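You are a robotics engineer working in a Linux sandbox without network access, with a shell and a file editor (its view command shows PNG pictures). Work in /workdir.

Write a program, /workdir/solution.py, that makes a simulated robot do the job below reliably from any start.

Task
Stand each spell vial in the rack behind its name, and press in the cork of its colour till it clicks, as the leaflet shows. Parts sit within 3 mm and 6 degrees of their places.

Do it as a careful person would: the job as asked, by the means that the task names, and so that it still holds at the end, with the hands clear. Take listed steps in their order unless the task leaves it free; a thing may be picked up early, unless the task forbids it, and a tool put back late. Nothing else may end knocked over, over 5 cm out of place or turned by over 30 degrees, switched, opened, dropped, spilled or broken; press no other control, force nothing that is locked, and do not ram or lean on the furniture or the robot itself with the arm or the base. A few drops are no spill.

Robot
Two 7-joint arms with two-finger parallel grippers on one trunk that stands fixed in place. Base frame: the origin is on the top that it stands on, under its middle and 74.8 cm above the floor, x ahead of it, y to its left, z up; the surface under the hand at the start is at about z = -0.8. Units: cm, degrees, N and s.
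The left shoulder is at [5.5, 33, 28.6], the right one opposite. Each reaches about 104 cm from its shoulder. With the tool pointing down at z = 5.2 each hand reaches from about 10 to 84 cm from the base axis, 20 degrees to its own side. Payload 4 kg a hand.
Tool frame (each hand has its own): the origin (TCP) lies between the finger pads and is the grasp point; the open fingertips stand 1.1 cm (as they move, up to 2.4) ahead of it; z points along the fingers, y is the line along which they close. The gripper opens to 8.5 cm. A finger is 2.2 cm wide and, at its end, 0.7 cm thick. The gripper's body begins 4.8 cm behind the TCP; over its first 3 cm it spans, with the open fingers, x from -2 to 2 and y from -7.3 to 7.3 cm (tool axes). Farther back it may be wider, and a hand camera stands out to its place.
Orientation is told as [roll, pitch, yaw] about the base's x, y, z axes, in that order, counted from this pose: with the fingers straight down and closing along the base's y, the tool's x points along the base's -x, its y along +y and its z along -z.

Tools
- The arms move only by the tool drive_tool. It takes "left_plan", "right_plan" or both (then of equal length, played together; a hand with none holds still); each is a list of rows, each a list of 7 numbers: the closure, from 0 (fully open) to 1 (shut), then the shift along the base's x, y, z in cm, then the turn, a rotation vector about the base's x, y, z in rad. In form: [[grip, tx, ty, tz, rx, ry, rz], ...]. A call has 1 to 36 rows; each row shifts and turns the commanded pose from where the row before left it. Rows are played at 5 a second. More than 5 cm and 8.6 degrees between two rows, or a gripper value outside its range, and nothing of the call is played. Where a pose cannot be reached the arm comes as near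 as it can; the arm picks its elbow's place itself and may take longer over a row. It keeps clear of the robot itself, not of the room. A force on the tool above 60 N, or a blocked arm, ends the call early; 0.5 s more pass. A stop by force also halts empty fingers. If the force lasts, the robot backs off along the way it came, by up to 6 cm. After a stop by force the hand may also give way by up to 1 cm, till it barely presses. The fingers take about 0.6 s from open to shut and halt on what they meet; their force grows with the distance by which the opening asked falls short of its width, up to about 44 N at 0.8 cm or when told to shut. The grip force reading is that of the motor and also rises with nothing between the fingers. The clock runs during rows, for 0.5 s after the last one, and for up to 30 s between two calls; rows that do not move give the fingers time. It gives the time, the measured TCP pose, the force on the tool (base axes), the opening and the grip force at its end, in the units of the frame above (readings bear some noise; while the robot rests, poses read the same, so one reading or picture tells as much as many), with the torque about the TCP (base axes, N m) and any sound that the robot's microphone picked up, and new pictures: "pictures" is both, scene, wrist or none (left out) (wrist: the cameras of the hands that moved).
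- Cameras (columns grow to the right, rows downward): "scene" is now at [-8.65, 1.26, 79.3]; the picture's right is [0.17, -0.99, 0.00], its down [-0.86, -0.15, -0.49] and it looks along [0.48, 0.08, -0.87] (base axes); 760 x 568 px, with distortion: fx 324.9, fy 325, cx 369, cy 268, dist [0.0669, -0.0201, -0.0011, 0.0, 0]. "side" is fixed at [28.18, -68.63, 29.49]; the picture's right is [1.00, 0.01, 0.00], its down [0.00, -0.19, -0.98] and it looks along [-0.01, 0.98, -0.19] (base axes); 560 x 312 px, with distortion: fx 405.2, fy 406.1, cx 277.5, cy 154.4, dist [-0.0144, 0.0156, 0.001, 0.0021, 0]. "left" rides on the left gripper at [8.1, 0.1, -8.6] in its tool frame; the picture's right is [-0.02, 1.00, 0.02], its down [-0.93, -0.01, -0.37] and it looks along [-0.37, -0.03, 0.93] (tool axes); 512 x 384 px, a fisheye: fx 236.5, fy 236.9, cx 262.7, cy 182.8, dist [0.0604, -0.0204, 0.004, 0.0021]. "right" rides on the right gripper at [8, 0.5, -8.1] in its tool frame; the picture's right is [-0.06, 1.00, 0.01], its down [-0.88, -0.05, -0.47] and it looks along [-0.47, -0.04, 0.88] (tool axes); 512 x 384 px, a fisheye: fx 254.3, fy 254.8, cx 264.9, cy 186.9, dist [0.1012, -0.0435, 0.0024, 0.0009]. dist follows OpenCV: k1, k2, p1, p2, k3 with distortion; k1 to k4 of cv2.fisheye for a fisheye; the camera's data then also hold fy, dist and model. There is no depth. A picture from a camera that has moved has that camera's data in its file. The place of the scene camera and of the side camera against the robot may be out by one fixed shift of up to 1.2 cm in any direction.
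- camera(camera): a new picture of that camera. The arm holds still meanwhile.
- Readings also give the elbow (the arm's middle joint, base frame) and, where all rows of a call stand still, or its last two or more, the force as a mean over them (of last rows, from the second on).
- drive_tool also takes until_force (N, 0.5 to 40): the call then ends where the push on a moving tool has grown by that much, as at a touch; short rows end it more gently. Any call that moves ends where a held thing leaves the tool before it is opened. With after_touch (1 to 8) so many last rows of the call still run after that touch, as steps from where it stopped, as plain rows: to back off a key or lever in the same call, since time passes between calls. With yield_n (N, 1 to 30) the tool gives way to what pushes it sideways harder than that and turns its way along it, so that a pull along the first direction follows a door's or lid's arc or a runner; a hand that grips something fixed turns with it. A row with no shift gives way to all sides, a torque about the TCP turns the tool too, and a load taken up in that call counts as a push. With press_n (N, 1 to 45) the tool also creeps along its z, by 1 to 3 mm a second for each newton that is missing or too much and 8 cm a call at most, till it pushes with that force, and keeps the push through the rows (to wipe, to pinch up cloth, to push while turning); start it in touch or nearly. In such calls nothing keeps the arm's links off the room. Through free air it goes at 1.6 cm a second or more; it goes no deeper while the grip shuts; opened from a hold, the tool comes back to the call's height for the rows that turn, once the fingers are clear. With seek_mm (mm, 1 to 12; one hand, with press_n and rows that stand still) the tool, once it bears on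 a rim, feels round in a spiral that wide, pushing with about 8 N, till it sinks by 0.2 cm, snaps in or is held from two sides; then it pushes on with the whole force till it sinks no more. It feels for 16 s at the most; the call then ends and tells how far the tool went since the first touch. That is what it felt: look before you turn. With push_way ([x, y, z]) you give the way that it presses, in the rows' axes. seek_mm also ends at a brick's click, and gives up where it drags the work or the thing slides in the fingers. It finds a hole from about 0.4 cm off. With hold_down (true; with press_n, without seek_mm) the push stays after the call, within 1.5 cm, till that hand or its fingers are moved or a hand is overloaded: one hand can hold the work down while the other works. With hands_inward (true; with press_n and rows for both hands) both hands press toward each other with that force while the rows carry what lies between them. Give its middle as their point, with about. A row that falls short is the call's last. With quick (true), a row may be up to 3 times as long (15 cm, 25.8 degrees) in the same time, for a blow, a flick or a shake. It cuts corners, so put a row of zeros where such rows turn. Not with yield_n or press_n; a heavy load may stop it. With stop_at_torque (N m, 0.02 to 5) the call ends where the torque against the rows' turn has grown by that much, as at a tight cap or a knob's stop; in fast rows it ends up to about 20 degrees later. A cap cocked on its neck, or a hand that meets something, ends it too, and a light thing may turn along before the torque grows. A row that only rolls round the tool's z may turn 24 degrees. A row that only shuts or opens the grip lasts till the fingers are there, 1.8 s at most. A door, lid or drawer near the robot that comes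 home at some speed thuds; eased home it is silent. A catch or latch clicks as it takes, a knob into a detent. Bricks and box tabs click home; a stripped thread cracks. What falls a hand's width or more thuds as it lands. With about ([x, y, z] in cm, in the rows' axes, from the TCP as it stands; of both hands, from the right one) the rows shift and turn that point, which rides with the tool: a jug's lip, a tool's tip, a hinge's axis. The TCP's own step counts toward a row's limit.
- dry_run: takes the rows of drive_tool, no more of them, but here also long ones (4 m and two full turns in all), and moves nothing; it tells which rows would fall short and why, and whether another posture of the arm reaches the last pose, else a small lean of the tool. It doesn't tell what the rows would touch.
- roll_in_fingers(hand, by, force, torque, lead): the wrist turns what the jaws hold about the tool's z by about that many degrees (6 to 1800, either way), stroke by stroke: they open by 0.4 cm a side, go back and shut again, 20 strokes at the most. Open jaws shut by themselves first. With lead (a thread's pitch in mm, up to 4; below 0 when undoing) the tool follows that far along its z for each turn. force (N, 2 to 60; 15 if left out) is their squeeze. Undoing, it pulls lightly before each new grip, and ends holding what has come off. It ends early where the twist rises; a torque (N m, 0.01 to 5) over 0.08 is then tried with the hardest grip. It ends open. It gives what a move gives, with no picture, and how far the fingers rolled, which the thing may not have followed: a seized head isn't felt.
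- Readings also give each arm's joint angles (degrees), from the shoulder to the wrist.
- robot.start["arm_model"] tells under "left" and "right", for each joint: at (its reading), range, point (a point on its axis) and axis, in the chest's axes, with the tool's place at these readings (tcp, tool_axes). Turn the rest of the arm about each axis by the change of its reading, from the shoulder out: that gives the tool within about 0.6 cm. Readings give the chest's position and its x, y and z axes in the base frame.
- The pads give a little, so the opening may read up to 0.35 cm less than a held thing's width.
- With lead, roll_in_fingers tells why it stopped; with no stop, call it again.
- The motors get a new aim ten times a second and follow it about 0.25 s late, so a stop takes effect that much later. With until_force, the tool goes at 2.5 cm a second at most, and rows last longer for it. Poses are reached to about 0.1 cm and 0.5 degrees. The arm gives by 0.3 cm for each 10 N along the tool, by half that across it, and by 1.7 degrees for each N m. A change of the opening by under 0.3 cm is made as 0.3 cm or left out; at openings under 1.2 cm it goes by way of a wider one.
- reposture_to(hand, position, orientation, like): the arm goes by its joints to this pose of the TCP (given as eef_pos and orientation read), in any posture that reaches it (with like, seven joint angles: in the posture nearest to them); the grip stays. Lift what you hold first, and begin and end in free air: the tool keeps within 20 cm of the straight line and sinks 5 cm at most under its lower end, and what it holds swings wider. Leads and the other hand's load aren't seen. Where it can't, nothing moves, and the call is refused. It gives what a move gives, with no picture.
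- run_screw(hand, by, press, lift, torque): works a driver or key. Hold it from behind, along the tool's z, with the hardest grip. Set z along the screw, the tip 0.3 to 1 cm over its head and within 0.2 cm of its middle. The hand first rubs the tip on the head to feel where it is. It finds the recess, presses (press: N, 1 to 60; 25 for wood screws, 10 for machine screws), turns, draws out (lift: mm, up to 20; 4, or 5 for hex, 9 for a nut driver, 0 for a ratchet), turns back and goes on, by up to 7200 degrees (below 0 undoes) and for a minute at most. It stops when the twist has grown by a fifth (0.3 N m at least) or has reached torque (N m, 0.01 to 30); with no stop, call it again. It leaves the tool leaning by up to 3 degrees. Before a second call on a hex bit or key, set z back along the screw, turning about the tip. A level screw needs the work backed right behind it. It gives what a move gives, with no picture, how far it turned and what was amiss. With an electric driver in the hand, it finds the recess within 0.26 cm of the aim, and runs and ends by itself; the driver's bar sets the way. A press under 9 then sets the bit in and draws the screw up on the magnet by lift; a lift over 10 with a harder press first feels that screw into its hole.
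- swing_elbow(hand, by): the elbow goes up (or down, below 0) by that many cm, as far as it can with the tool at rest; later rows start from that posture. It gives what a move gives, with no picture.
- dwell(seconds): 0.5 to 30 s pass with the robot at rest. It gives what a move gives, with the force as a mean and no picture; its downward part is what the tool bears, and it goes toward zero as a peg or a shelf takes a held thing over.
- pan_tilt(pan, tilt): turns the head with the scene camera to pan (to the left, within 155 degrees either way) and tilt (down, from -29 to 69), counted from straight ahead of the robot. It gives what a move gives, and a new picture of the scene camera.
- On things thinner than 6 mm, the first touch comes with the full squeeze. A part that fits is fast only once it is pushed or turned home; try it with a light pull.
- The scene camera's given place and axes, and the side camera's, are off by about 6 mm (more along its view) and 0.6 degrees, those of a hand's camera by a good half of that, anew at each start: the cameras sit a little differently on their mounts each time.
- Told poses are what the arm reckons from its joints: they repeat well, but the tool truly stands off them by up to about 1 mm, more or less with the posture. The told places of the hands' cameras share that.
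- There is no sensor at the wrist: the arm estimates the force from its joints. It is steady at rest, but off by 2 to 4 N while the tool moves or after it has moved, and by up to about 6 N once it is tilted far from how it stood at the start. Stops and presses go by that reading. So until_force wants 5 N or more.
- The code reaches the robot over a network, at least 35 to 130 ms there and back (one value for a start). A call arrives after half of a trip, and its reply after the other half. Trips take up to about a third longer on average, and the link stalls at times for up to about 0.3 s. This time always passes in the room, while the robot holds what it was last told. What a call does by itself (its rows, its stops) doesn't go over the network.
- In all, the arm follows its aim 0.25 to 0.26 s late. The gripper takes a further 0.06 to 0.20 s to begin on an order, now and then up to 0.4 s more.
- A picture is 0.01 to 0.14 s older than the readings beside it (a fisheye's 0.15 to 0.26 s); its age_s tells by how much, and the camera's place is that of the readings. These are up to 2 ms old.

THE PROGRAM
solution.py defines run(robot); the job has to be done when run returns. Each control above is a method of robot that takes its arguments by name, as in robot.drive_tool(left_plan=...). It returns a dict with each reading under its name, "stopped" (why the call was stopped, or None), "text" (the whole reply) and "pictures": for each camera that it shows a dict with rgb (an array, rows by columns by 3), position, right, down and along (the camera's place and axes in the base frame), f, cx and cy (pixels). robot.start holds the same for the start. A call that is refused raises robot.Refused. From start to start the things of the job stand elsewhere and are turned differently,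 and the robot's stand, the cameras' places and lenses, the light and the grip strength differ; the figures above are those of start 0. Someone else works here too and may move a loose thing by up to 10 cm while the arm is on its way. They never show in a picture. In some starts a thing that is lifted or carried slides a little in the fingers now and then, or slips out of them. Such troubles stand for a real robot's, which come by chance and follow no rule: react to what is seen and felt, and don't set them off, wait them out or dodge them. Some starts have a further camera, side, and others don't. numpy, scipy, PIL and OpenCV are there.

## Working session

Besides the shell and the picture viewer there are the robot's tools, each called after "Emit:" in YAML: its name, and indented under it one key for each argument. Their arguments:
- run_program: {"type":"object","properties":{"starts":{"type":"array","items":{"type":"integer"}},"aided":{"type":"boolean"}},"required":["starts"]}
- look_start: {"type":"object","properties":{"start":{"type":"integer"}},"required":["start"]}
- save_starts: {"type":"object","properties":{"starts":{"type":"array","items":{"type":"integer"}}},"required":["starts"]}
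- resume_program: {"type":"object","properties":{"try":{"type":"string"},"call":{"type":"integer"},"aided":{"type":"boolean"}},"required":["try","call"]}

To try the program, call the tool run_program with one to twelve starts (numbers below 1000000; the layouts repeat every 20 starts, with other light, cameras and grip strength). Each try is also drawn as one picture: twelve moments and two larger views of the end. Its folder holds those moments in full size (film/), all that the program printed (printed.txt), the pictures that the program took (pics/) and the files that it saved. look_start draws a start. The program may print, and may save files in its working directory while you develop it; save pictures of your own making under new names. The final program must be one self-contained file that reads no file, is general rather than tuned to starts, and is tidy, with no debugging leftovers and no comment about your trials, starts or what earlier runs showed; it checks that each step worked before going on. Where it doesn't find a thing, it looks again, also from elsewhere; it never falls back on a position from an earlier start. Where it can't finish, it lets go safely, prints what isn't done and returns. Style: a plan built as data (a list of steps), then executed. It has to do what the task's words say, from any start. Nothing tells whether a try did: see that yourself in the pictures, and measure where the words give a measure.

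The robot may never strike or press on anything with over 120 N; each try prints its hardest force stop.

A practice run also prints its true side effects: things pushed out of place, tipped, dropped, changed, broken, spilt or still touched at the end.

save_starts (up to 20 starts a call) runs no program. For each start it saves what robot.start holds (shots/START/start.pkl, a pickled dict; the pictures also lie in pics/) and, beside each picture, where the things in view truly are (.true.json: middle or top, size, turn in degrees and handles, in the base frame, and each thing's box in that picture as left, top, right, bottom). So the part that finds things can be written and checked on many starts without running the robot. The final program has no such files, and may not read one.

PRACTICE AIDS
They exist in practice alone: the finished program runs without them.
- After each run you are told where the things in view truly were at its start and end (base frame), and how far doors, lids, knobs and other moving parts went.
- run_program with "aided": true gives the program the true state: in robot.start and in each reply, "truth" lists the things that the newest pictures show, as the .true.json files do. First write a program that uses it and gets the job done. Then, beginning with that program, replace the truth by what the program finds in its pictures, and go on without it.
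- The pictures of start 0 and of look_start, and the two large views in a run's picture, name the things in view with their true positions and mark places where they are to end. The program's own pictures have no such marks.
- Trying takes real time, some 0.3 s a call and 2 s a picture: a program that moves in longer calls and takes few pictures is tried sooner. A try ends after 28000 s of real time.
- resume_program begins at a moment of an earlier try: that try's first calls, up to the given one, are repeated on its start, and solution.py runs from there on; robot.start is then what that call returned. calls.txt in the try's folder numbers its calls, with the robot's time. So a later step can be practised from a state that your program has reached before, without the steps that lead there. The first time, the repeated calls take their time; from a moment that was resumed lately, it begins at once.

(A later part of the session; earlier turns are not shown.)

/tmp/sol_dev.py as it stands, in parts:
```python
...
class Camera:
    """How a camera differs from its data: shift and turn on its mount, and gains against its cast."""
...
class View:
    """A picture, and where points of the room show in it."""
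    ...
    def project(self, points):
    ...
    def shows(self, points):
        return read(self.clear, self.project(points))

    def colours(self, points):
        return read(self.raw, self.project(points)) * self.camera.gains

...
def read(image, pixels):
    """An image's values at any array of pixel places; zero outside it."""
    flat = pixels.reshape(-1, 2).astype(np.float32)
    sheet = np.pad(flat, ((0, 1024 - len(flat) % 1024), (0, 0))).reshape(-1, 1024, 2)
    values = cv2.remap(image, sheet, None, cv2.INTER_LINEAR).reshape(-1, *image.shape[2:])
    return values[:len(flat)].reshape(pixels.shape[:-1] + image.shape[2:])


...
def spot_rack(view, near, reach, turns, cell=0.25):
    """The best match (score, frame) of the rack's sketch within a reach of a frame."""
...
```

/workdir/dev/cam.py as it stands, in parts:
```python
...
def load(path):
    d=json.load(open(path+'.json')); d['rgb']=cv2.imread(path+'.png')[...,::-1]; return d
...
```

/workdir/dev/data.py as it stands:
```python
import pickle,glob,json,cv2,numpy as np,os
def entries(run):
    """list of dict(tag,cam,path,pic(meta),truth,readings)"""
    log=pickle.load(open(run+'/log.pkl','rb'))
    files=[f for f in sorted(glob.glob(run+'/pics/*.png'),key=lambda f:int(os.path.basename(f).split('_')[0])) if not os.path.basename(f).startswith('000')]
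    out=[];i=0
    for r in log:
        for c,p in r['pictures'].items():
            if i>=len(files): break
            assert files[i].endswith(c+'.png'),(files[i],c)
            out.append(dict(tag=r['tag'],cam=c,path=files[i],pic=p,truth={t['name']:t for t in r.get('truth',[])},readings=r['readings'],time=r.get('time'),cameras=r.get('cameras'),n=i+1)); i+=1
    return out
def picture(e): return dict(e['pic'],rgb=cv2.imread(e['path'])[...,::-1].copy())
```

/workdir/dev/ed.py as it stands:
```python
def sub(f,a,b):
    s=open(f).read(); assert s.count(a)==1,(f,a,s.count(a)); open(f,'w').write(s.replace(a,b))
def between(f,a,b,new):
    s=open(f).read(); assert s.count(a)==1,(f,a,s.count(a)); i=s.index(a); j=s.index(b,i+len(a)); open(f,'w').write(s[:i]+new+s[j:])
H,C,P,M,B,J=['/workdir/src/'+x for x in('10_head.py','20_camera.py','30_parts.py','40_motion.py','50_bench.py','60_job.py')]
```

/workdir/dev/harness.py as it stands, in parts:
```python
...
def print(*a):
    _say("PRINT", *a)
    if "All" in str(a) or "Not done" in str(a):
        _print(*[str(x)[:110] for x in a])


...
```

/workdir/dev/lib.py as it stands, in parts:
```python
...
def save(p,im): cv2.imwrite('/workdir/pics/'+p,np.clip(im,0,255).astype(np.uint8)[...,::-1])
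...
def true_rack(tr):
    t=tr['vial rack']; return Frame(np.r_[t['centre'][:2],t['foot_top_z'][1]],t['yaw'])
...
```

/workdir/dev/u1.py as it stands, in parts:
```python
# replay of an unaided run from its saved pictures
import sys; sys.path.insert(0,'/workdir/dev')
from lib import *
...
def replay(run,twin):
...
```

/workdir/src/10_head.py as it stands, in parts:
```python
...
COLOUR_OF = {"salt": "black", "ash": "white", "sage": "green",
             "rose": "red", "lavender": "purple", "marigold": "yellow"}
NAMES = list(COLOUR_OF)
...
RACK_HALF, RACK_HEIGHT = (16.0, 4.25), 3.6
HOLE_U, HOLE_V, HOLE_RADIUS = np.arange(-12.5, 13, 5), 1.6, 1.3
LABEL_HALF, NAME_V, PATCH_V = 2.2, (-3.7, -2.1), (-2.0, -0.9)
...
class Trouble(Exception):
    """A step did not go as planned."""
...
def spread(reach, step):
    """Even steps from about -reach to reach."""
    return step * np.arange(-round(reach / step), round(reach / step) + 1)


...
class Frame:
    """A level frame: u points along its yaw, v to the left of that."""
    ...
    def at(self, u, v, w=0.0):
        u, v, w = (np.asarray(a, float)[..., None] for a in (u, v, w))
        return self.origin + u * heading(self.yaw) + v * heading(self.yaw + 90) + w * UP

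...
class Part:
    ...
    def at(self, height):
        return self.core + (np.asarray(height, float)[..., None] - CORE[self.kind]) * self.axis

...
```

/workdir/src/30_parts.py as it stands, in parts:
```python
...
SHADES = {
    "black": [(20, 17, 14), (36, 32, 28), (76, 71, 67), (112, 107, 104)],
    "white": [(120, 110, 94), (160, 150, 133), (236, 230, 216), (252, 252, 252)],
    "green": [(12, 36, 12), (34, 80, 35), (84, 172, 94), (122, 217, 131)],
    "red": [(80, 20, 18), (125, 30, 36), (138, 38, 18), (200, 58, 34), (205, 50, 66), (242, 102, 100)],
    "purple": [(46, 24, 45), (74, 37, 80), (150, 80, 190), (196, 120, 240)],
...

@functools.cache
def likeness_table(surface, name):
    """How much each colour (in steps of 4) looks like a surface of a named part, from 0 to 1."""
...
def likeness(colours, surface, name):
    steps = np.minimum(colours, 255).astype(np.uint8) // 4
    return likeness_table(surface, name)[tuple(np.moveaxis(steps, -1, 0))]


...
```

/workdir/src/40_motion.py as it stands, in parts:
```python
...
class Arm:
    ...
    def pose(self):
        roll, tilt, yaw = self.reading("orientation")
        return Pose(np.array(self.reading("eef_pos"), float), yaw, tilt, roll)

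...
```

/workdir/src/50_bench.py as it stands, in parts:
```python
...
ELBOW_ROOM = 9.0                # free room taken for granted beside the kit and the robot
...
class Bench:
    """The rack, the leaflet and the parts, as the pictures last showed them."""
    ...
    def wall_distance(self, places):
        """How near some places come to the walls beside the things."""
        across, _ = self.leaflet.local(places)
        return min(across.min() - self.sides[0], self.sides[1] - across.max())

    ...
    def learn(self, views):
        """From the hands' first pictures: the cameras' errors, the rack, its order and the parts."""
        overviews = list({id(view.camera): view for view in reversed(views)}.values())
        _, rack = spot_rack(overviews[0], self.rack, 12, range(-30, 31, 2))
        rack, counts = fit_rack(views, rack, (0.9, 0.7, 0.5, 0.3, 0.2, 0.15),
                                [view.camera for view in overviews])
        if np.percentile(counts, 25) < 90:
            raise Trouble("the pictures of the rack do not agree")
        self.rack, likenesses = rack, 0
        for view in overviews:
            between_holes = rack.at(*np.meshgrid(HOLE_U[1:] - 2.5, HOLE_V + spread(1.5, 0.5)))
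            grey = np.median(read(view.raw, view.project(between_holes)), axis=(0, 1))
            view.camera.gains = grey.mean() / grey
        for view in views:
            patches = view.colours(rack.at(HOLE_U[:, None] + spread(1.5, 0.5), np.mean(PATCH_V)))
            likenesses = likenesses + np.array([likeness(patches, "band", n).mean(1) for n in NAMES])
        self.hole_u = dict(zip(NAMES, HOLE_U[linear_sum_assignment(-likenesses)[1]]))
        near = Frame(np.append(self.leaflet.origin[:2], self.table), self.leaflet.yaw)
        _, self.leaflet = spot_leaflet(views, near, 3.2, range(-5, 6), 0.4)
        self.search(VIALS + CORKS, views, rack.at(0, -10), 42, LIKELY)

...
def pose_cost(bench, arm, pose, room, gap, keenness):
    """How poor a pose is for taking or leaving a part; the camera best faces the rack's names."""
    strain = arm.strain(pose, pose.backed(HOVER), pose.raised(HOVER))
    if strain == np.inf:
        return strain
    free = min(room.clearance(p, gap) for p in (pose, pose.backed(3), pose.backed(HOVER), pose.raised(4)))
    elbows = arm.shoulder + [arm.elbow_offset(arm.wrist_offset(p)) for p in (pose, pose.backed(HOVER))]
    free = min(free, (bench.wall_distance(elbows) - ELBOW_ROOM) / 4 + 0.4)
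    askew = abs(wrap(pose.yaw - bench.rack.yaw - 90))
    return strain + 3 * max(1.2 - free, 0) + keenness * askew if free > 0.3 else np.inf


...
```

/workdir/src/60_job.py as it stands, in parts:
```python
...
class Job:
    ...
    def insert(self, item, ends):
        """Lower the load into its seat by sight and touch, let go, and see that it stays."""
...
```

```bash
cd /workdir/dev && cat > /tmp/v7.py <<'E'
import sys; sys.path.insert(0,'/workdir/dev')
from u1 import *
b,V=replay('024_start116','024_start116'); vs=list(V.values())[:10]; print(b.hole_u)
ims=[]; L=0
for v in vs:
    P=v.colours(b.rack.at(HOLE_U[:,None]+spread(1.5,.5),np.mean(PATCH_V))); l=np.array([likeness(P,'band',n).mean(1) for n in NAMES]); L=L+l
    if v in (vs[0],vs[5]):
        print(v.camera.gains.round(2),P.mean(1).round().astype(int).tolist()); ims.append(read(v.raw,v.project(b.rack.at(*np.meshgrid(np.arange(-17,17,.06),np.arange(5,-5,-.06))))))
print(L.round(2)); save('m.png',np.hstack(ims))
E
python3 /tmp/v7.py
```

```text
{'salt': np.float64(-12.5), 'ash': np.float64(12.5), 'sage': np.float64(-2.5), 'rose': np.float64(2.5), 'lavender': np.float64(7.5), 'marigold': np.float64(-7.5)}
[0.94 0.99 1.08] [[72, 68, 62], [214, 230, 243], [102, 177, 117], [198, 113, 100], [175, 128, 204], [213, 230, 198]]
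[0.95 0.97 1.09] [[97, 91, 86], [216, 234, 252], [127, 194, 142], [207, 131, 120], [181, 130, 216], [219, 235, 199]]
[[8.25 0.   0.   0.   0.   0.06]
 [3.18 2.92 0.04 0.16 0.01 6.65]
 [0.16 0.01 5.82 0.   0.   0.05]
 [0.05 0.   0.   0.66 0.01 0.  ]
 [0.2  0.03 0.   0.02 3.47 0.01]
 [0.04 0.05 0.06 0.54 0.   0.63]]
```

View /workdir/pics/m.png

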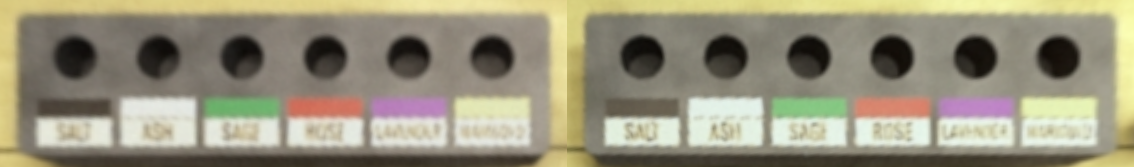

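```bash
cd /workdir && cat > /tmp/e.py <<'E'
import sys; sys.path.insert(0,'/workdir/dev')
from ed import *
sub(B,'        self.rack, likenesses = rack, 0\n','')
between(B,'''        for view in views:
            patches =''','        near = Frame(','''        self.rack, self.hole_u = rack, read_order(views, rack)
''')
sub(P,'''@functools.cache
def outline(kind):''','''def read_order(views, rack):
    """Where along the rack each name's hole is, told by the coloured patch beside the name.

    Glare bleaches the patches, so only how they differ from each other counts.
    """
    points = rack.at(HOLE_U[:, None] + spread(1.5, 0.5), np.mean(PATCH_V))
    samples = [np.where(view.shows(points)[..., None] > 0.99, view.colours(points), np.nan) for view in views]
    patches = np.nanmedian(np.hstack(samples), axis=1)
    if np.isnan(patches).any():
        raise Trouble("the rack's names are not all to be seen")
    paints = np.array([np.mean(SHADES[COLOUR_OF[name]], axis=0) for name in NAMES])
    return dict(zip(NAMES, HOLE_U[linear_sum_assignment(-paints @ patches.T)[1]]))


@functools.cache
def outline(kind):''')
E
python3 /tmp/e.py; sed -n '/def learn/,/def make_room/p' src/50_bench.py; cat > dev/o1.py <<'E'
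# margin of the order reading over all surveys
from lib import *
import json,os
paints=np.array([np.mean(SHADES[COLOUR_OF[n]],axis=0) for n in NAMES]); perms=np.array(list(itertools.permutations(range(6))))[1:]
D=paints[None]-paints[perms]; norm=np.sqrt((D**2).sum((1,2)))
class Done(Exception): pass
_ro=read_order; res=[]
def read_order(views,rack):
    o=_ro(views,rack); pts=rack.at(HOLE_U[:,None]+spread(1.5,.5),np.mean(PATCH_V))
    P=np.nanmedian(np.hstack([np.where(v.shows(pts)[...,None]>.99,v.colours(pts),np.nan) for v in views]),axis=1)
    m=(D*P).sum((1,2))/norm; res.append((round(float(m.min())),run,list(o.values())==list(HOLE_U),perms[m.argmin()].tolist(),P[[1,5]].round().astype(int).tolist())); raise Done
runs={r.split('start')[1]:r for r in sorted(os.listdir('/workdir/runs')) if r[:3]>='005'}
for run in list(runs.values())[int(sys.argv[1])::2]:
    cams={h:Camera() for h in('left','right','scene')}; V=[]; scene=None
    for f in sorted(glob.glob(f'/workdir/runs/{run}/pics/*.json'),key=lambda f:int(f.split('/')[-1].split('_')[0])):
        n,h=f.split('/')[-1][:-5].split('_')[:2]
        if not int(n) or len(V)==10 or h=='side': continue
        d=json.load(open(f)); d['rgb']=cv2.imread(f[:-4]+'png')[...,::-1]; v=View(d,cams[h])
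        if h=='scene': scene=v
        else: V.append(v)
    if scene is None or len(V)<6: continue
    _,rack=spot_rack(scene,Frame(np.array([35,0,RACK_HEIGHT]),-90),35,range(-60,60,3))
    try: Bench(rack,rack,np.zeros((1,4))).learn(V)
    except Done: pass
    except Trouble as e: print(run,e)
print(len(res),'wrong',sum(not r[2] for r in res)); [print(r) for r in sorted(res)[:4]]
E
cd dev; (timeout 560 python3 o1.py 0 > /tmp/o0.txt 2>&1 & timeout 560 python3 o1.py 1 > /tmp/o1.txt 2>&1; wait); cat /tmp/o0.txt /tmp/o1.txt
```

```text
    def learn(self, views):
        """From the hands' first pictures: the cameras' errors, the rack, its order and the parts."""
        overviews = list({id(view.camera): view for view in reversed(views)}.values())
        _, rack = spot_rack(overviews[0], self.rack, 12, range(-30, 31, 2))
        rack, counts = fit_rack(views, rack, (0.9, 0.7, 0.5, 0.3, 0.2, 0.15),
                                [view.camera for view in overviews])
        if np.percentile(counts, 25) < 90:
            raise Trouble("the pictures of the rack do not agree")
        for view in overviews:
            between_holes = rack.at(*np.meshgrid(HOLE_U[1:] - 2.5, HOLE_V + spread(1.5, 0.5)))
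            grey = np.median(read(view.raw, view.project(between_holes)), axis=(0, 1))
            view.camera.gains = grey.mean() / grey
        self.rack, self.hole_u = rack, read_order(views, rack)
        near = Frame(np.append(self.leaflet.origin[:2], self.table), self.leaflet.yaw)
        _, self.leaflet = spot_leaflet(views, near, 3.2, range(-5, 6), 0.4)
        self.search(VIALS + CORKS, views, rack.at(0, -10), 42, LIKELY)

    def make_room(self, places, margin):
0 wrong 0
0 wrong 0
```

```bash
cd /workdir && python3 - <<'E'
import pickle, numpy as np
L=pickle.load(open('runs/024_start112/log.pkl','rb'))
for k,e in enumerate(L):
    r=e['readings']
    if e['time']>2200 and 'pick' in e['tag'][0]: print(e['time'],r['left_eef_pos'],r['left_orientation'],np.round(r['left_joint angles']).astype(int).tolist(),r['left_elbow'],'u %.1f'%((np.array(r['left_elbow'][:2])-[45,7.9])@[.242,-.97]))
L=pickle.load(open('runs/024_start121/log.pkl','rb'))
print([ (t['centre'],t['tilt']) for e in L for t in e.get('truth') or [] if t['name']=='marigold vial'][-1])
E
```

```text
2241.1 [22.09, 33.74, 8.52] [0.0, 35.1, 39.1] [-20, 33, 3, 130, -14, 52, 175] [27.29, 41.3, 63.92] u -36.7
2246.4 [20.31, 32.19, 4.88] [0.2, 34.1, 39.2] [-31, 39, -14, 135, -5, 39, 162] [28.51, 47.12, 61.22] u -42.0
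2266.8 [22.03, 34.01, 8.51] [0.1, -34.8, -139.9] [8, 39, 43, 131, -32, 61, 22] [32.49, 30.0, 61.1] u -24.5
2273.1 [19.6, 31.2, 2.76] [0.2, -34.8, -139.4] [6, 47, 36, 138, -44, 49, 32] [37.01, 30.58, 56.91] u -23.9
2349.8 [22.11, 33.7, 8.51] [-0.1, 35.1, 39.4] [-33, 34, -15, 130, -5, 50, 163] [25.4, 46.31, 63.49] u -42.0
2352.8 [22.11, 33.54, 8.36] [-0.1, 34.5, 38.5] [-33, 34, -16, 130, -4, 50, 162] [25.3, 46.37, 63.49] u -42.1
2377.2 [22.03, 33.93, 8.42] [-0.5, -35.1, -139.7] [3, 37, 35, 131, -28, 59, 16] [31.4, 32.49, 62.19] u -27.1
2383.6 [19.57, 31.28, 2.73] [0.0, -34.6, -139.0] [0, 45, 28, 138, -41, 45, 26] [36.01, 33.51, 58.09] u -27.0
2473.0 [22.1, 33.74, 8.57] [0.1, 35.0, 39.2] [-20, 33, 3, 130, -14, 52, 175] [27.29, 41.3, 63.9] u -36.7
2477.8 [20.5, 32.43, 5.28] [0.2, 34.1, 39.3] [-31, 38, -14, 134, -5, 40, 163] [28.11, 46.98, 61.61] u -42.0
2497.7 [21.99, 34.03, 8.49] [0.2, -35.3, -140.4] [8, 39, 44, 131, -32, 62, 23] [32.8, 29.78, 60.79] u -24.2
2503.9 [19.7, 31.19, 2.7] [0.1, -34.7, -140.4] [6, 47, 35, 138, -44, 49, 31] [37.0, 30.28, 56.9] u -23.6
([50.8, -12.6, 3.5], 39)
```

```bash
cd /workdir && cat > /tmp/e.py <<'E'
import sys; sys.path.insert(0,'/workdir/dev')
from ed import *
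sub(B,'''    free = min(free, (bench.wall_distance(elbows) - ELBOW_ROOM) / 4 + 0.4)
''','''    drift = 0.4 * max(abs(pose.tilt) - 20, 0)       # of the elbow, when the hand is much tilted
    free = min(free, (bench.wall_distance(elbows) - ELBOW_ROOM - drift) / 4 + 0.4)
''')
E
python3 /tmp/e.py; cd dev; sed -i 's/^runs={/import lib; lib.read_order=read_order\nruns={/' o1.py; (timeout 560 python3 o1.py 0 > /tmp/o0.txt 2>&1 & timeout 560 python3 o1.py 1 > /tmp/o1.txt 2>&1; wait); cat /tmp/o0.txt /tmp/o1.txt
```

```text
36 wrong 0
(33, '024_start116', True, [0, 5, 2, 3, 4, 1], [[214, 229, 245], [213, 230, 197]])
(38, '011_start28', True, [0, 5, 2, 3, 4, 1], [[245, 251, 266], [246, 251, 212]])
(39, '008_start3', True, [0, 5, 2, 3, 4, 1], [[240, 250, 252], [233, 243, 197]])
(39, '015_start77', True, [0, 5, 2, 3, 4, 1], [[249, 252, 256], [249, 251, 201]])
36 wrong 0
(29, '008_start2', True, [0, 5, 2, 3, 4, 1], [[252, 248, 257], [247, 248, 215]])
(35, '015_start62', True, [0, 5, 2, 3, 4, 1], [[244, 255, 249], [244, 254, 199]])
(42, '016_start99', True, [0, 5, 2, 3, 4, 1], [[226, 237, 240], [229, 236, 180]])
(44, '022_start876549', True, [0, 5, 2, 3, 4, 1], [[246, 248, 252], [241, 245, 189]])
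```

```bash
cd /workdir/dev; (python3 p1.py $(seq 0 19) > /tmp/p1_after2.txt 2>&1 & timeout 500 python3 p7.py cork 3 6; wait); diff <(cut -d' ' -f1,3- /tmp/p1_after.txt) <(cut -d' ' -f1,3- /tmp/p1_after2.txt)
```

```text
cork 1.0 120
5c5
< 4 r-25 l+0 l-42> r+0 l+0 r+0 r+0 r+0 r+0 r+15 r+0 r+15 r+0
---
> 4 r-25 l+0 r-35> r+0 l+0 r+0 r+0 r+0 r+0 r+15 r+0 r+15 r+0
```

Emit:
save_starts:
  starts: [1000,1001,1002,1003,1004,1005,1006,1007,1008,1009,1010,1011,1012,1013,1014,1015,1016,1017,1018,1019]

```text
shots/1000: start.pkl, pics/000_scene.true.json, pics/000_right.true.json, pics/000_left.true.json, pics/000_side.true.json
shots/1001: start.pkl, pics/000_scene.true.json, pics/000_right.true.json, pics/000_left.true.json, pics/000_side.true.json
shots/1002: start.pkl, pics/000_scene.true.json, pics/000_right.true.json, pics/000_left.true.json, pics/000_side.true.json
shots/1003: start.pkl, pics/000_scene.true.json, pics/000_right.true.json, pics/000_left.true.json, pics/000_side.true.json
shots/1004: start.pkl, pics/000_scene.true.json, pics/000_right.true.json, pics/000_left.true.json, pics/000_side.true.json
shots/1005: start.pkl, pics/000_scene.true.json, pics/000_right.true.json, pics/000_left.true.json, pics/000_side.true.json
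shots/1006: start.pkl, pics/000_scene.true.json, pics/000_right.true.json, pics/000_left.true.json, pics/000_side.true.json
shots/1007: start.pkl, pics/000_scene.true.json, pics/000_right.true.json, pics/000_left.true.json, pics/000_side.true.json
shots/1008: start.pkl, pics/000_scene.true.json, pics/000_right.true.json, pics/000_left.true.json, pics/000_side.true.json
shots/1009: start.pkl, pics/000_scene.true.json, pics/000_right.true.json, pics/000_left.true.json, pics/000_side.true.json
shots/1010: start.pkl, pics/000_scene.true.json, pics/000_right.true.json, pics/000_left.true.json, pics/000_side.true.json
shots/1011: start.pkl, pics/000_scene.true.json, pics/000_right.true.json, pics/000_left.true.json, pics/000_side.true.json
shots/1012: start.pkl, pics/000_scene.true.json, pics/000_right.true.json, pics/000_left.true.json, pics/000_side.true.json
shots/1013: start.pkl, pics/000_scene.true.json, pics/000_right.true.json, pics/000_left.true.json, pics/000_side.true.json
shots/1014: start.pkl, pics/000_scene.true.json, pics/000_right.true.json, pics/000_left.true.json, pics/000_side.true.json
shots/1015: start.pkl, pics/000_scene.true.json, pics/000_right.true.json, pics/000_left.true.json, pics/000_side.true.json
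shots/1016: start.pkl, pics/000_scene.true.json, pics/000_right.true.json, pics/000_left.true.json, pics/000_side.true.json
shots/1017: start.pkl, pics/000_scene.true.json, pics/000_right.true.json, pics/000_left.true.json, pics/000_side.true.json
shots/1018: start.pkl, pics/000_scene.true.json, pics/000_right.true.json, pics/000_left.true.json, pics/000_side.true.json
shots/1019: start.pkl, pics/000_scene.true.json, pics/000_right.true.json, pics/000_left.true.json, pics/000_side.true.json
```

Emit:
save_starts:
  starts: [1020,1021,1022,1023,1024,1025,1026,1027,1028,1029,1030,1031,1032,1033,1034,1035,1036,1037,1038,1039]

```text
shots/1020: start.pkl, pics/000_scene.true.json, pics/000_right.true.json, pics/000_left.true.json, pics/000_side.true.json
shots/1021: start.pkl, pics/000_scene.true.json, pics/000_right.true.json, pics/000_left.true.json, pics/000_side.true.json
shots/1022: start.pkl, pics/000_scene.true.json, pics/000_right.true.json, pics/000_left.true.json, pics/000_side.true.json
shots/1023: start.pkl, pics/000_scene.true.json, pics/000_right.true.json, pics/000_left.true.json, pics/000_side.true.json
shots/1024: start.pkl, pics/000_scene.true.json, pics/000_right.true.json, pics/000_left.true.json, pics/000_side.true.json
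shots/1025: start.pkl, pics/000_scene.true.json, pics/000_right.true.json, pics/000_left.true.json, pics/000_side.true.json
shots/1026: start.pkl, pics/000_scene.true.json, pics/000_right.true.json, pics/000_left.true.json, pics/000_side.true.json
shots/1027: start.pkl, pics/000_scene.true.json, pics/000_right.true.json, pics/000_left.true.json, pics/000_side.true.json
shots/1028: start.pkl, pics/000_scene.true.json, pics/000_right.true.json, pics/000_left.true.json, pics/000_side.true.json
shots/1029: start.pkl, pics/000_scene.true.json, pics/000_right.true.json, pics/000_left.true.json, pics/000_side.true.json
shots/1030: start.pkl, pics/000_scene.true.json, pics/000_right.true.json, pics/000_left.true.json, pics/000_side.true.json
shots/1031: start.pkl, pics/000_scene.true.json, pics/000_right.true.json, pics/000_left.true.json, pics/000_side.true.json
shots/1032: start.pkl, pics/000_scene.true.json, pics/000_right.true.json, pics/000_left.true.json, pics/000_side.true.json
shots/1033: start.pkl, pics/000_scene.true.json, pics/000_right.true.json, pics/000_left.true.json, pics/000_side.true.json
shots/1034: start.pkl, pics/000_scene.true.json, pics/000_right.true.json, pics/000_left.true.json, pics/000_side.true.json
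shots/1035: start.pkl, pics/000_scene.true.json, pics/000_right.true.json, pics/000_left.true.json, pics/000_side.true.json
shots/1036: start.pkl, pics/000_scene.true.json, pics/000_right.true.json, pics/000_left.true.json, pics/000_side.true.json
shots/1037: start.pkl, pics/000_scene.true.json, pics/000_right.true.json, pics/000_left.true.json, pics/000_side.true.json
shots/1038: start.pkl, pics/000_scene.true.json, pics/000_right.true.json, pics/000_left.true.json, pics/000_side.true.json
shots/1039: start.pkl, pics/000_scene.true.json, pics/000_right.true.json, pics/000_left.true.json, pics/000_side.true.json
```

Emit:
save_starts:
  starts: [1040,1041,1042,1043,1044,1045,1046,1047,1048,1049,1050,1051,1052,1053,1054,1055,1056,1057,1058,1059]

```text
shots/1040: start.pkl, pics/000_scene.true.json, pics/000_right.true.json, pics/000_left.true.json, pics/000_side.true.json
shots/1041: start.pkl, pics/000_scene.true.json, pics/000_right.true.json, pics/000_left.true.json, pics/000_side.true.json
shots/1042: start.pkl, pics/000_scene.true.json, pics/000_right.true.json, pics/000_left.true.json, pics/000_side.true.json
shots/1043: start.pkl, pics/000_scene.true.json, pics/000_right.true.json, pics/000_left.true.json, pics/000_side.true.json
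shots/1044: start.pkl, pics/000_scene.true.json, pics/000_right.true.json, pics/000_left.true.json, pics/000_side.true.json
shots/1045: start.pkl, pics/000_scene.true.json, pics/000_right.true.json, pics/000_left.true.json, pics/000_side.true.json
shots/1046: start.pkl, pics/000_scene.true.json, pics/000_right.true.json, pics/000_left.true.json, pics/000_side.true.json
shots/1047: start.pkl, pics/000_scene.true.json, pics/000_right.true.json, pics/000_left.true.json, pics/000_side.true.json
shots/1048: start.pkl, pics/000_scene.true.json, pics/000_right.true.json, pics/000_left.true.json, pics/000_side.true.json
shots/1049: start.pkl, pics/000_scene.true.json, pics/000_right.true.json, pics/000_left.true.json, pics/000_side.true.json
shots/1050: start.pkl, pics/000_scene.true.json, pics/000_right.true.json, pics/000_left.true.json, pics/000_side.true.json
shots/1051: start.pkl, pics/000_scene.true.json, pics/000_right.true.json, pics/000_left.true.json, pics/000_side.true.json
shots/1052: start.pkl, pics/000_scene.true.json, pics/000_right.true.json, pics/000_left.true.json, pics/000_side.true.json
shots/1053: start.pkl, pics/000_scene.true.json, pics/000_right.true.json, pics/000_left.true.json, pics/000_side.true.json
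shots/1054: start.pkl, pics/000_scene.true.json, pics/000_right.true.json, pics/000_left.true.json, pics/000_side.true.json
shots/1055: start.pkl, pics/000_scene.true.json, pics/000_right.true.json, pics/000_left.true.json, pics/000_side.true.json
shots/1056: start.pkl, pics/000_scene.true.json, pics/000_right.true.json, pics/000_left.true.json, pics/000_side.true.json
shots/1057: start.pkl, pics/000_scene.true.json, pics/000_right.true.json, pics/000_left.true.json, pics/000_side.true.json
shots/1058: start.pkl, pics/000_scene.true.json, pics/000_right.true.json, pics/000_left.true.json, pics/000_side.true.json
shots/1059: start.pkl, pics/000_scene.true.json, pics/000_right.true.json, pics/000_left.true.json, pics/000_side.true.json
```

Emit:
save_starts:
  starts: [1060,1061,1062,1063,1064,1065,1066,1067,1068,1069,1070,1071,1072,1073,1074,1075,1076,1077,1078,1079]

```text
shots/1060: start.pkl, pics/000_scene.true.json, pics/000_right.true.json, pics/000_left.true.json, pics/000_side.true.json
shots/1061: start.pkl, pics/000_scene.true.json, pics/000_right.true.json, pics/000_left.true.json, pics/000_side.true.json
shots/1062: start.pkl, pics/000_scene.true.json, pics/000_right.true.json, pics/000_left.true.json, pics/000_side.true.json
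shots/1063: start.pkl, pics/000_scene.true.json, pics/000_right.true.json, pics/000_left.true.json, pics/000_side.true.json
shots/1064: start.pkl, pics/000_scene.true.json, pics/000_right.true.json, pics/000_left.true.json, pics/000_side.true.json
shots/1065: start.pkl, pics/000_scene.true.json, pics/000_right.true.json, pics/000_left.true.json, pics/000_side.true.json
shots/1066: start.pkl, pics/000_scene.true.json, pics/000_right.true.json, pics/000_left.true.json, pics/000_side.true.json
shots/1067: start.pkl, pics/000_scene.true.json, pics/000_right.true.json, pics/000_left.true.json, pics/000_side.true.json
shots/1068: start.pkl, pics/000_scene.true.json, pics/000_right.true.json, pics/000_left.true.json, pics/000_side.true.json
shots/1069: start.pkl, pics/000_scene.true.json, pics/000_right.true.json, pics/000_left.true.json, pics/000_side.true.json
shots/1070: start.pkl, pics/000_scene.true.json, pics/000_right.true.json, pics/000_left.true.json, pics/000_side.true.json
shots/1071: start.pkl, pics/000_scene.true.json, pics/000_right.true.json, pics/000_left.true.json, pics/000_side.true.json
shots/1072: start.pkl, pics/000_scene.true.json, pics/000_right.true.json, pics/000_left.true.json, pics/000_side.true.json
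shots/1073: start.pkl, pics/000_scene.true.json, pics/000_right.true.json, pics/000_left.true.json, pics/000_side.true.json
shots/1074: start.pkl, pics/000_scene.true.json, pics/000_right.true.json, pics/000_left.true.json, pics/000_side.true.json
shots/1075: start.pkl, pics/000_scene.true.json, pics/000_right.true.json, pics/000_left.true.json, pics/000_side.true.json
shots/1076: start.pkl, pics/000_scene.true.json, pics/000_right.true.json, pics/000_left.true.json, pics/000_side.true.json
shots/1077: start.pkl, pics/000_scene.true.json, pics/000_right.true.json, pics/000_left.true.json, pics/000_side.true.json
shots/1078: start.pkl, pics/000_scene.true.json, pics/000_right.true.json, pics/000_left.true.json, pics/000_side.true.json
shots/1079: start.pkl, pics/000_scene.true.json, pics/000_right.true.json, pics/000_left.true.json, pics/000_side.true.json
```

Emit:
save_starts:
  starts: [1080,1081,1082,1083,1084,1085,1086,1087,1088,1089,1090,1091,1092,1093,1094,1095,1096,1097,1098,1099]

```text
shots/1080: start.pkl, pics/000_scene.true.json, pics/000_right.true.json, pics/000_left.true.json, pics/000_side.true.json
shots/1081: start.pkl, pics/000_scene.true.json, pics/000_right.true.json, pics/000_left.true.json, pics/000_side.true.json
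shots/1082: start.pkl, pics/000_scene.true.json, pics/000_right.true.json, pics/000_left.true.json, pics/000_side.true.json
shots/1083: start.pkl, pics/000_scene.true.json, pics/000_right.true.json, pics/000_left.true.json, pics/000_side.true.json
shots/1084: start.pkl, pics/000_scene.true.json, pics/000_right.true.json, pics/000_left.true.json, pics/000_side.true.json
shots/1085: start.pkl, pics/000_scene.true.json, pics/000_right.true.json, pics/000_left.true.json, pics/000_side.true.json
shots/1086: start.pkl, pics/000_scene.true.json, pics/000_right.true.json, pics/000_left.true.json, pics/000_side.true.json
shots/1087: start.pkl, pics/000_scene.true.json, pics/000_right.true.json, pics/000_left.true.json, pics/000_side.true.json
shots/1088: start.pkl, pics/000_scene.true.json, pics/000_right.true.json, pics/000_left.true.json, pics/000_side.true.json
shots/1089: start.pkl, pics/000_scene.true.json, pics/000_right.true.json, pics/000_left.true.json, pics/000_side.true.json
shots/1090: start.pkl, pics/000_scene.true.json, pics/000_right.true.json, pics/000_left.true.json, pics/000_side.true.json
shots/1091: start.pkl, pics/000_scene.true.json, pics/000_right.true.json, pics/000_left.true.json, pics/000_side.true.json
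shots/1092: start.pkl, pics/000_scene.true.json, pics/000_right.true.json, pics/000_left.true.json, pics/000_side.true.json
shots/1093: start.pkl, pics/000_scene.true.json, pics/000_right.true.json, pics/000_left.true.json, pics/000_side.true.json
shots/1094: start.pkl, pics/000_scene.true.json, pics/000_right.true.json, pics/000_left.true.json, pics/000_side.true.json
shots/1095: start.pkl, pics/000_scene.true.json, pics/000_right.true.json, pics/000_left.true.json, pics/000_side.true.json
shots/1096: start.pkl, pics/000_scene.true.json, pics/000_right.true.json, pics/000_left.true.json, pics/000_side.true.json
shots/1097: start.pkl, pics/000_scene.true.json, pics/000_right.true.json, pics/000_left.true.json, pics/000_side.true.json
shots/1098: start.pkl, pics/000_scene.true.json, pics/000_right.true.json, pics/000_left.true.json, pics/000_side.true.json
shots/1099: start.pkl, pics/000_scene.true.json, pics/000_right.true.json, pics/000_left.true.json, pics/000_side.true.json
```

Emit:
save_starts:
  starts: [1100,1101,1102,1103,1104,1105,1106,1107,1108,1109,1110,1111,1112,1113,1114,1115,1116,1117,1118,1119]

```text
shots/1100: start.pkl, pics/000_scene.true.json, pics/000_right.true.json, pics/000_left.true.json, pics/000_side.true.json
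shots/1101: start.pkl, pics/000_scene.true.json, pics/000_right.true.json, pics/000_left.true.json, pics/000_side.true.json
shots/1102: start.pkl, pics/000_scene.true.json, pics/000_right.true.json, pics/000_left.true.json, pics/000_side.true.json
shots/1103: start.pkl, pics/000_scene.true.json, pics/000_right.true.json, pics/000_left.true.json, pics/000_side.true.json
shots/1104: start.pkl, pics/000_scene.true.json, pics/000_right.true.json, pics/000_left.true.json, pics/000_side.true.json
shots/1105: start.pkl, pics/000_scene.true.json, pics/000_right.true.json, pics/000_left.true.json, pics/000_side.true.json
shots/1106: start.pkl, pics/000_scene.true.json, pics/000_right.true.json, pics/000_left.true.json, pics/000_side.true.json
shots/1107: start.pkl, pics/000_scene.true.json, pics/000_right.true.json, pics/000_left.true.json, pics/000_side.true.json
shots/1108: start.pkl, pics/000_scene.true.json, pics/000_right.true.json, pics/000_left.true.json, pics/000_side.true.json
shots/1109: start.pkl, pics/000_scene.true.json, pics/000_right.true.json, pics/000_left.true.json, pics/000_side.true.json
shots/1110: start.pkl, pics/000_scene.true.json, pics/000_right.true.json, pics/000_left.true.json, pics/000_side.true.json
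shots/1111: start.pkl, pics/000_scene.true.json, pics/000_right.true.json, pics/000_left.true.json, pics/000_side.true.json
shots/1112: start.pkl, pics/000_scene.true.json, pics/000_right.true.json, pics/000_left.true.json, pics/000_side.true.json
shots/1113: start.pkl, pics/000_scene.true.json, pics/000_right.true.json, pics/000_left.true.json, pics/000_side.true.json
shots/1114: start.pkl, pics/000_scene.true.json, pics/000_right.true.json, pics/000_left.true.json, pics/000_side.true.json
shots/1115: start.pkl, pics/000_scene.true.json, pics/000_right.true.json, pics/000_left.true.json, pics/000_side.true.json
shots/1116: start.pkl, pics/000_scene.true.json, pics/000_right.true.json, pics/000_left.true.json, pics/000_side.true.json
shots/1117: start.pkl, pics/000_scene.true.json, pics/000_right.true.json, pics/000_left.true.json, pics/000_side.true.json
shots/1118: start.pkl, pics/000_scene.true.json, pics/000_right.true.json, pics/000_left.true.json, pics/000_side.true.json
shots/1119: start.pkl, pics/000_scene.true.json, pics/000_right.true.json, pics/000_left.true.json, pics/000_side.true.json
```

Emit:
save_starts:
  starts: [1120,1121,1122,1123,1124,1125,1126,1127,1128,1129,1130,1131,1132,1133,1134,1135,1136,1137,1138,1139]

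```text
shots/1120: start.pkl, pics/000_scene.true.json, pics/000_right.true.json, pics/000_left.true.json, pics/000_side.true.json
shots/1121: start.pkl, pics/000_scene.true.json, pics/000_right.true.json, pics/000_left.true.json, pics/000_side.true.json
shots/1122: start.pkl, pics/000_scene.true.json, pics/000_right.true.json, pics/000_left.true.json, pics/000_side.true.json
shots/1123: start.pkl, pics/000_scene.true.json, pics/000_right.true.json, pics/000_left.true.json, pics/000_side.true.json
shots/1124: start.pkl, pics/000_scene.true.json, pics/000_right.true.json, pics/000_left.true.json, pics/000_side.true.json
shots/1125: start.pkl, pics/000_scene.true.json, pics/000_right.true.json, pics/000_left.true.json, pics/000_side.true.json
shots/1126: start.pkl, pics/000_scene.true.json, pics/000_right.true.json, pics/000_left.true.json, pics/000_side.true.json
shots/1127: start.pkl, pics/000_scene.true.json, pics/000_right.true.json, pics/000_left.true.json, pics/000_side.true.json
shots/1128: start.pkl, pics/000_scene.true.json, pics/000_right.true.json, pics/000_left.true.json, pics/000_side.true.json
shots/1129: start.pkl, pics/000_scene.true.json, pics/000_right.true.json, pics/000_left.true.json, pics/000_side.true.json
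shots/1130: start.pkl, pics/000_scene.true.json, pics/000_right.true.json, pics/000_left.true.json, pics/000_side.true.json
shots/1131: start.pkl, pics/000_scene.true.json, pics/000_right.true.json, pics/000_left.true.json, pics/000_side.true.json
shots/1132: start.pkl, pics/000_scene.true.json, pics/000_right.true.json, pics/000_left.true.json, pics/000_side.true.json
shots/1133: start.pkl, pics/000_scene.true.json, pics/000_right.true.json, pics/000_left.true.json, pics/000_side.true.json
shots/1134: start.pkl, pics/000_scene.true.json, pics/000_right.true.json, pics/000_left.true.json, pics/000_side.true.json
shots/1135: start.pkl, pics/000_scene.true.json, pics/000_right.true.json, pics/000_left.true.json, pics/000_side.true.json
shots/1136: start.pkl, pics/000_scene.true.json, pics/000_right.true.json, pics/000_left.true.json, pics/000_side.true.json
shots/1137: start.pkl, pics/000_scene.true.json, pics/000_right.true.json, pics/000_left.true.json, pics/000_side.true.json
shots/1138: start.pkl, pics/000_scene.true.json, pics/000_right.true.json, pics/000_left.true.json, pics/000_side.true.json
shots/1139: start.pkl, pics/000_scene.true.json, pics/000_right.true.json, pics/000_left.true.json, pics/000_side.true.json
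```

Emit:
save_starts:
  starts: [1140,1141,1142,1143,1144,1145,1146,1147,1148,1149,1150,1151,1152,1153,1154,1155,1156,1157,1158,1159]

```text
shots/1140: start.pkl, pics/000_scene.true.json, pics/000_right.true.json, pics/000_left.true.json, pics/000_side.true.json
shots/1141: start.pkl, pics/000_scene.true.json, pics/000_right.true.json, pics/000_left.true.json, pics/000_side.true.json
shots/1142: start.pkl, pics/000_scene.true.json, pics/000_right.true.json, pics/000_left.true.json, pics/000_side.true.json
shots/1143: start.pkl, pics/000_scene.true.json, pics/000_right.true.json, pics/000_left.true.json, pics/000_side.true.json
shots/1144: start.pkl, pics/000_scene.true.json, pics/000_right.true.json, pics/000_left.true.json, pics/000_side.true.json
shots/1145: start.pkl, pics/000_scene.true.json, pics/000_right.true.json, pics/000_left.true.json, pics/000_side.true.json
shots/1146: start.pkl, pics/000_scene.true.json, pics/000_right.true.json, pics/000_left.true.json, pics/000_side.true.json
shots/1147: start.pkl, pics/000_scene.true.json, pics/000_right.true.json, pics/000_left.true.json, pics/000_side.true.json
shots/1148: start.pkl, pics/000_scene.true.json, pics/000_right.true.json, pics/000_left.true.json, pics/000_side.true.json
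shots/1149: start.pkl, pics/000_scene.true.json, pics/000_right.true.json, pics/000_left.true.json, pics/000_side.true.json
shots/1150: start.pkl, pics/000_scene.true.json, pics/000_right.true.json, pics/000_left.true.json, pics/000_side.true.json
shots/1151: start.pkl, pics/000_scene.true.json, pics/000_right.true.json, pics/000_left.true.json, pics/000_side.true.json
shots/1152: start.pkl, pics/000_scene.true.json, pics/000_right.true.json, pics/000_left.true.json, pics/000_side.true.json
shots/1153: start.pkl, pics/000_scene.true.json, pics/000_right.true.json, pics/000_left.true.json, pics/000_side.true.json
shots/1154: start.pkl, pics/000_scene.true.json, pics/000_right.true.json, pics/000_left.true.json, pics/000_side.true.json
shots/1155: start.pkl, pics/000_scene.true.json, pics/000_right.true.json, pics/000_left.true.json, pics/000_side.true.json
shots/1156: start.pkl, pics/000_scene.true.json, pics/000_right.true.json, pics/000_left.true.json, pics/000_side.true.json
shots/1157: start.pkl, pics/000_scene.true.json, pics/000_right.true.json, pics/000_left.true.json, pics/000_side.true.json
shots/1158: start.pkl, pics/000_scene.true.json, pics/000_right.true.json, pics/000_left.true.json, pics/000_side.true.json
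shots/1159: start.pkl, pics/000_scene.true.json, pics/000_right.true.json, pics/000_left.true.json, pics/000_side.true.json
```

```bash
cd /workdir && cat src/[1-6]*.py > solution.py && cd dev && cat > x1.py <<'E'
# screen saved starts for extreme light and cameras; also check the head's first look
from lib import *
import json
F={}
for s in range(1000,1160):
    st=pickle.load(open(f'/workdir/shots/{s}/start.pkl','rb')); tr={}
    for f in glob.glob(f'/workdir/shots/{s}/pics/*.true.json'): tr.update({t['name']:t for t in json.load(open(f))['things']})
    rack=true_rack(tr); f={}
    for h in('right','left'):
        v=View(st['pictures'][h],Camera()); m=v.clear>0; g=v.raw.mean(2)
        P=rack.at(*np.meshgrid(np.arange(-24,25,1.),np.arange(-18,-6,1.)),-3.6); ok=v.shows(P)>.99; c=v.colours(P)[ok]; c=c[c[:,0]>60]
        if len(c)>40:
            t=np.median(c,0); f[h+' table']=t.mean(); f[h+' g/r']=t[1]/t[0]; f[h+' b/g']=t[2]/t[1]
        w=np.percentile(v.raw[m],99.5,axis=0); f[h+' white']=w.mean(); f[h+' cast']=(w[0]-w[2])/w.mean()
        f[h+' noise']=np.median(np.abs(g-cv2.GaussianBlur(g,(0,0),1.5))[m&(g>80)])
        e=lambda s:np.percentile(np.hypot(*np.gradient(cv2.GaussianBlur(g,(0,0),s)))[m],99.5); f[h+' sharp']=e(.5)/e(2.5)
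    F[s]=f
for k in ('table','g/r','b/g','white','cast','noise','sharp'):
    o=sorted((round(float(x),2),s) for s,f in F.items() for n,x in f.items() if n.endswith(k)); print(k,o[:3],'median',o[len(o)//2][0],o[-3:])
E
python3 x1.py
```

```text
table [(100.74, 1048), (103.21, 1085), (103.6, 1085)] median 152.61 [(220.49, 1075), (223.35, 1101), (227.21, 1052)]
g/r [(0.61, 1003), (0.65, 1069), (0.66, 1138)] median 0.82 [(0.97, 1101), (0.98, 1001), (0.99, 1056)]
b/g [(0.41, 1114), (0.43, 1114), (0.45, 1070)] median 0.7 [(0.9, 1145), (0.91, 1121), (0.94, 1150)]
white [(193.33, 1098), (195.67, 1055), (196.0, 1154)] median 239.33 [(255.0, 1145), (255.0, 1147), (255.0, 1157)]
cast [(-0.1, 1078), (-0.04, 1156), (-0.03, 1056)] median 0.09 [(0.27, 1094), (0.28, 1069), (0.28, 1086)]
noise [(0.54, 1152), (0.6, 1103), (0.61, 1094)] median 1.25 [(2.22, 1043), (2.29, 1070), (2.3, 1050)]
sharp [(1.96, 1080), (2.0, 1131), (2.01, 1130)] median 2.63 [(3.43, 1026), (3.7, 1046), (3.77, 1006)]
```

```bash
cd /workdir && cat src/[1-6]*.py | diff - solution.py && echo same && awk 'length>110' src/*.py | head && wc -l solution.py && ls runs | tail -5
```

```text
same
1641 solution.py
023_start555512
023_start618031
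024_start112
024_start116
024_start121
```

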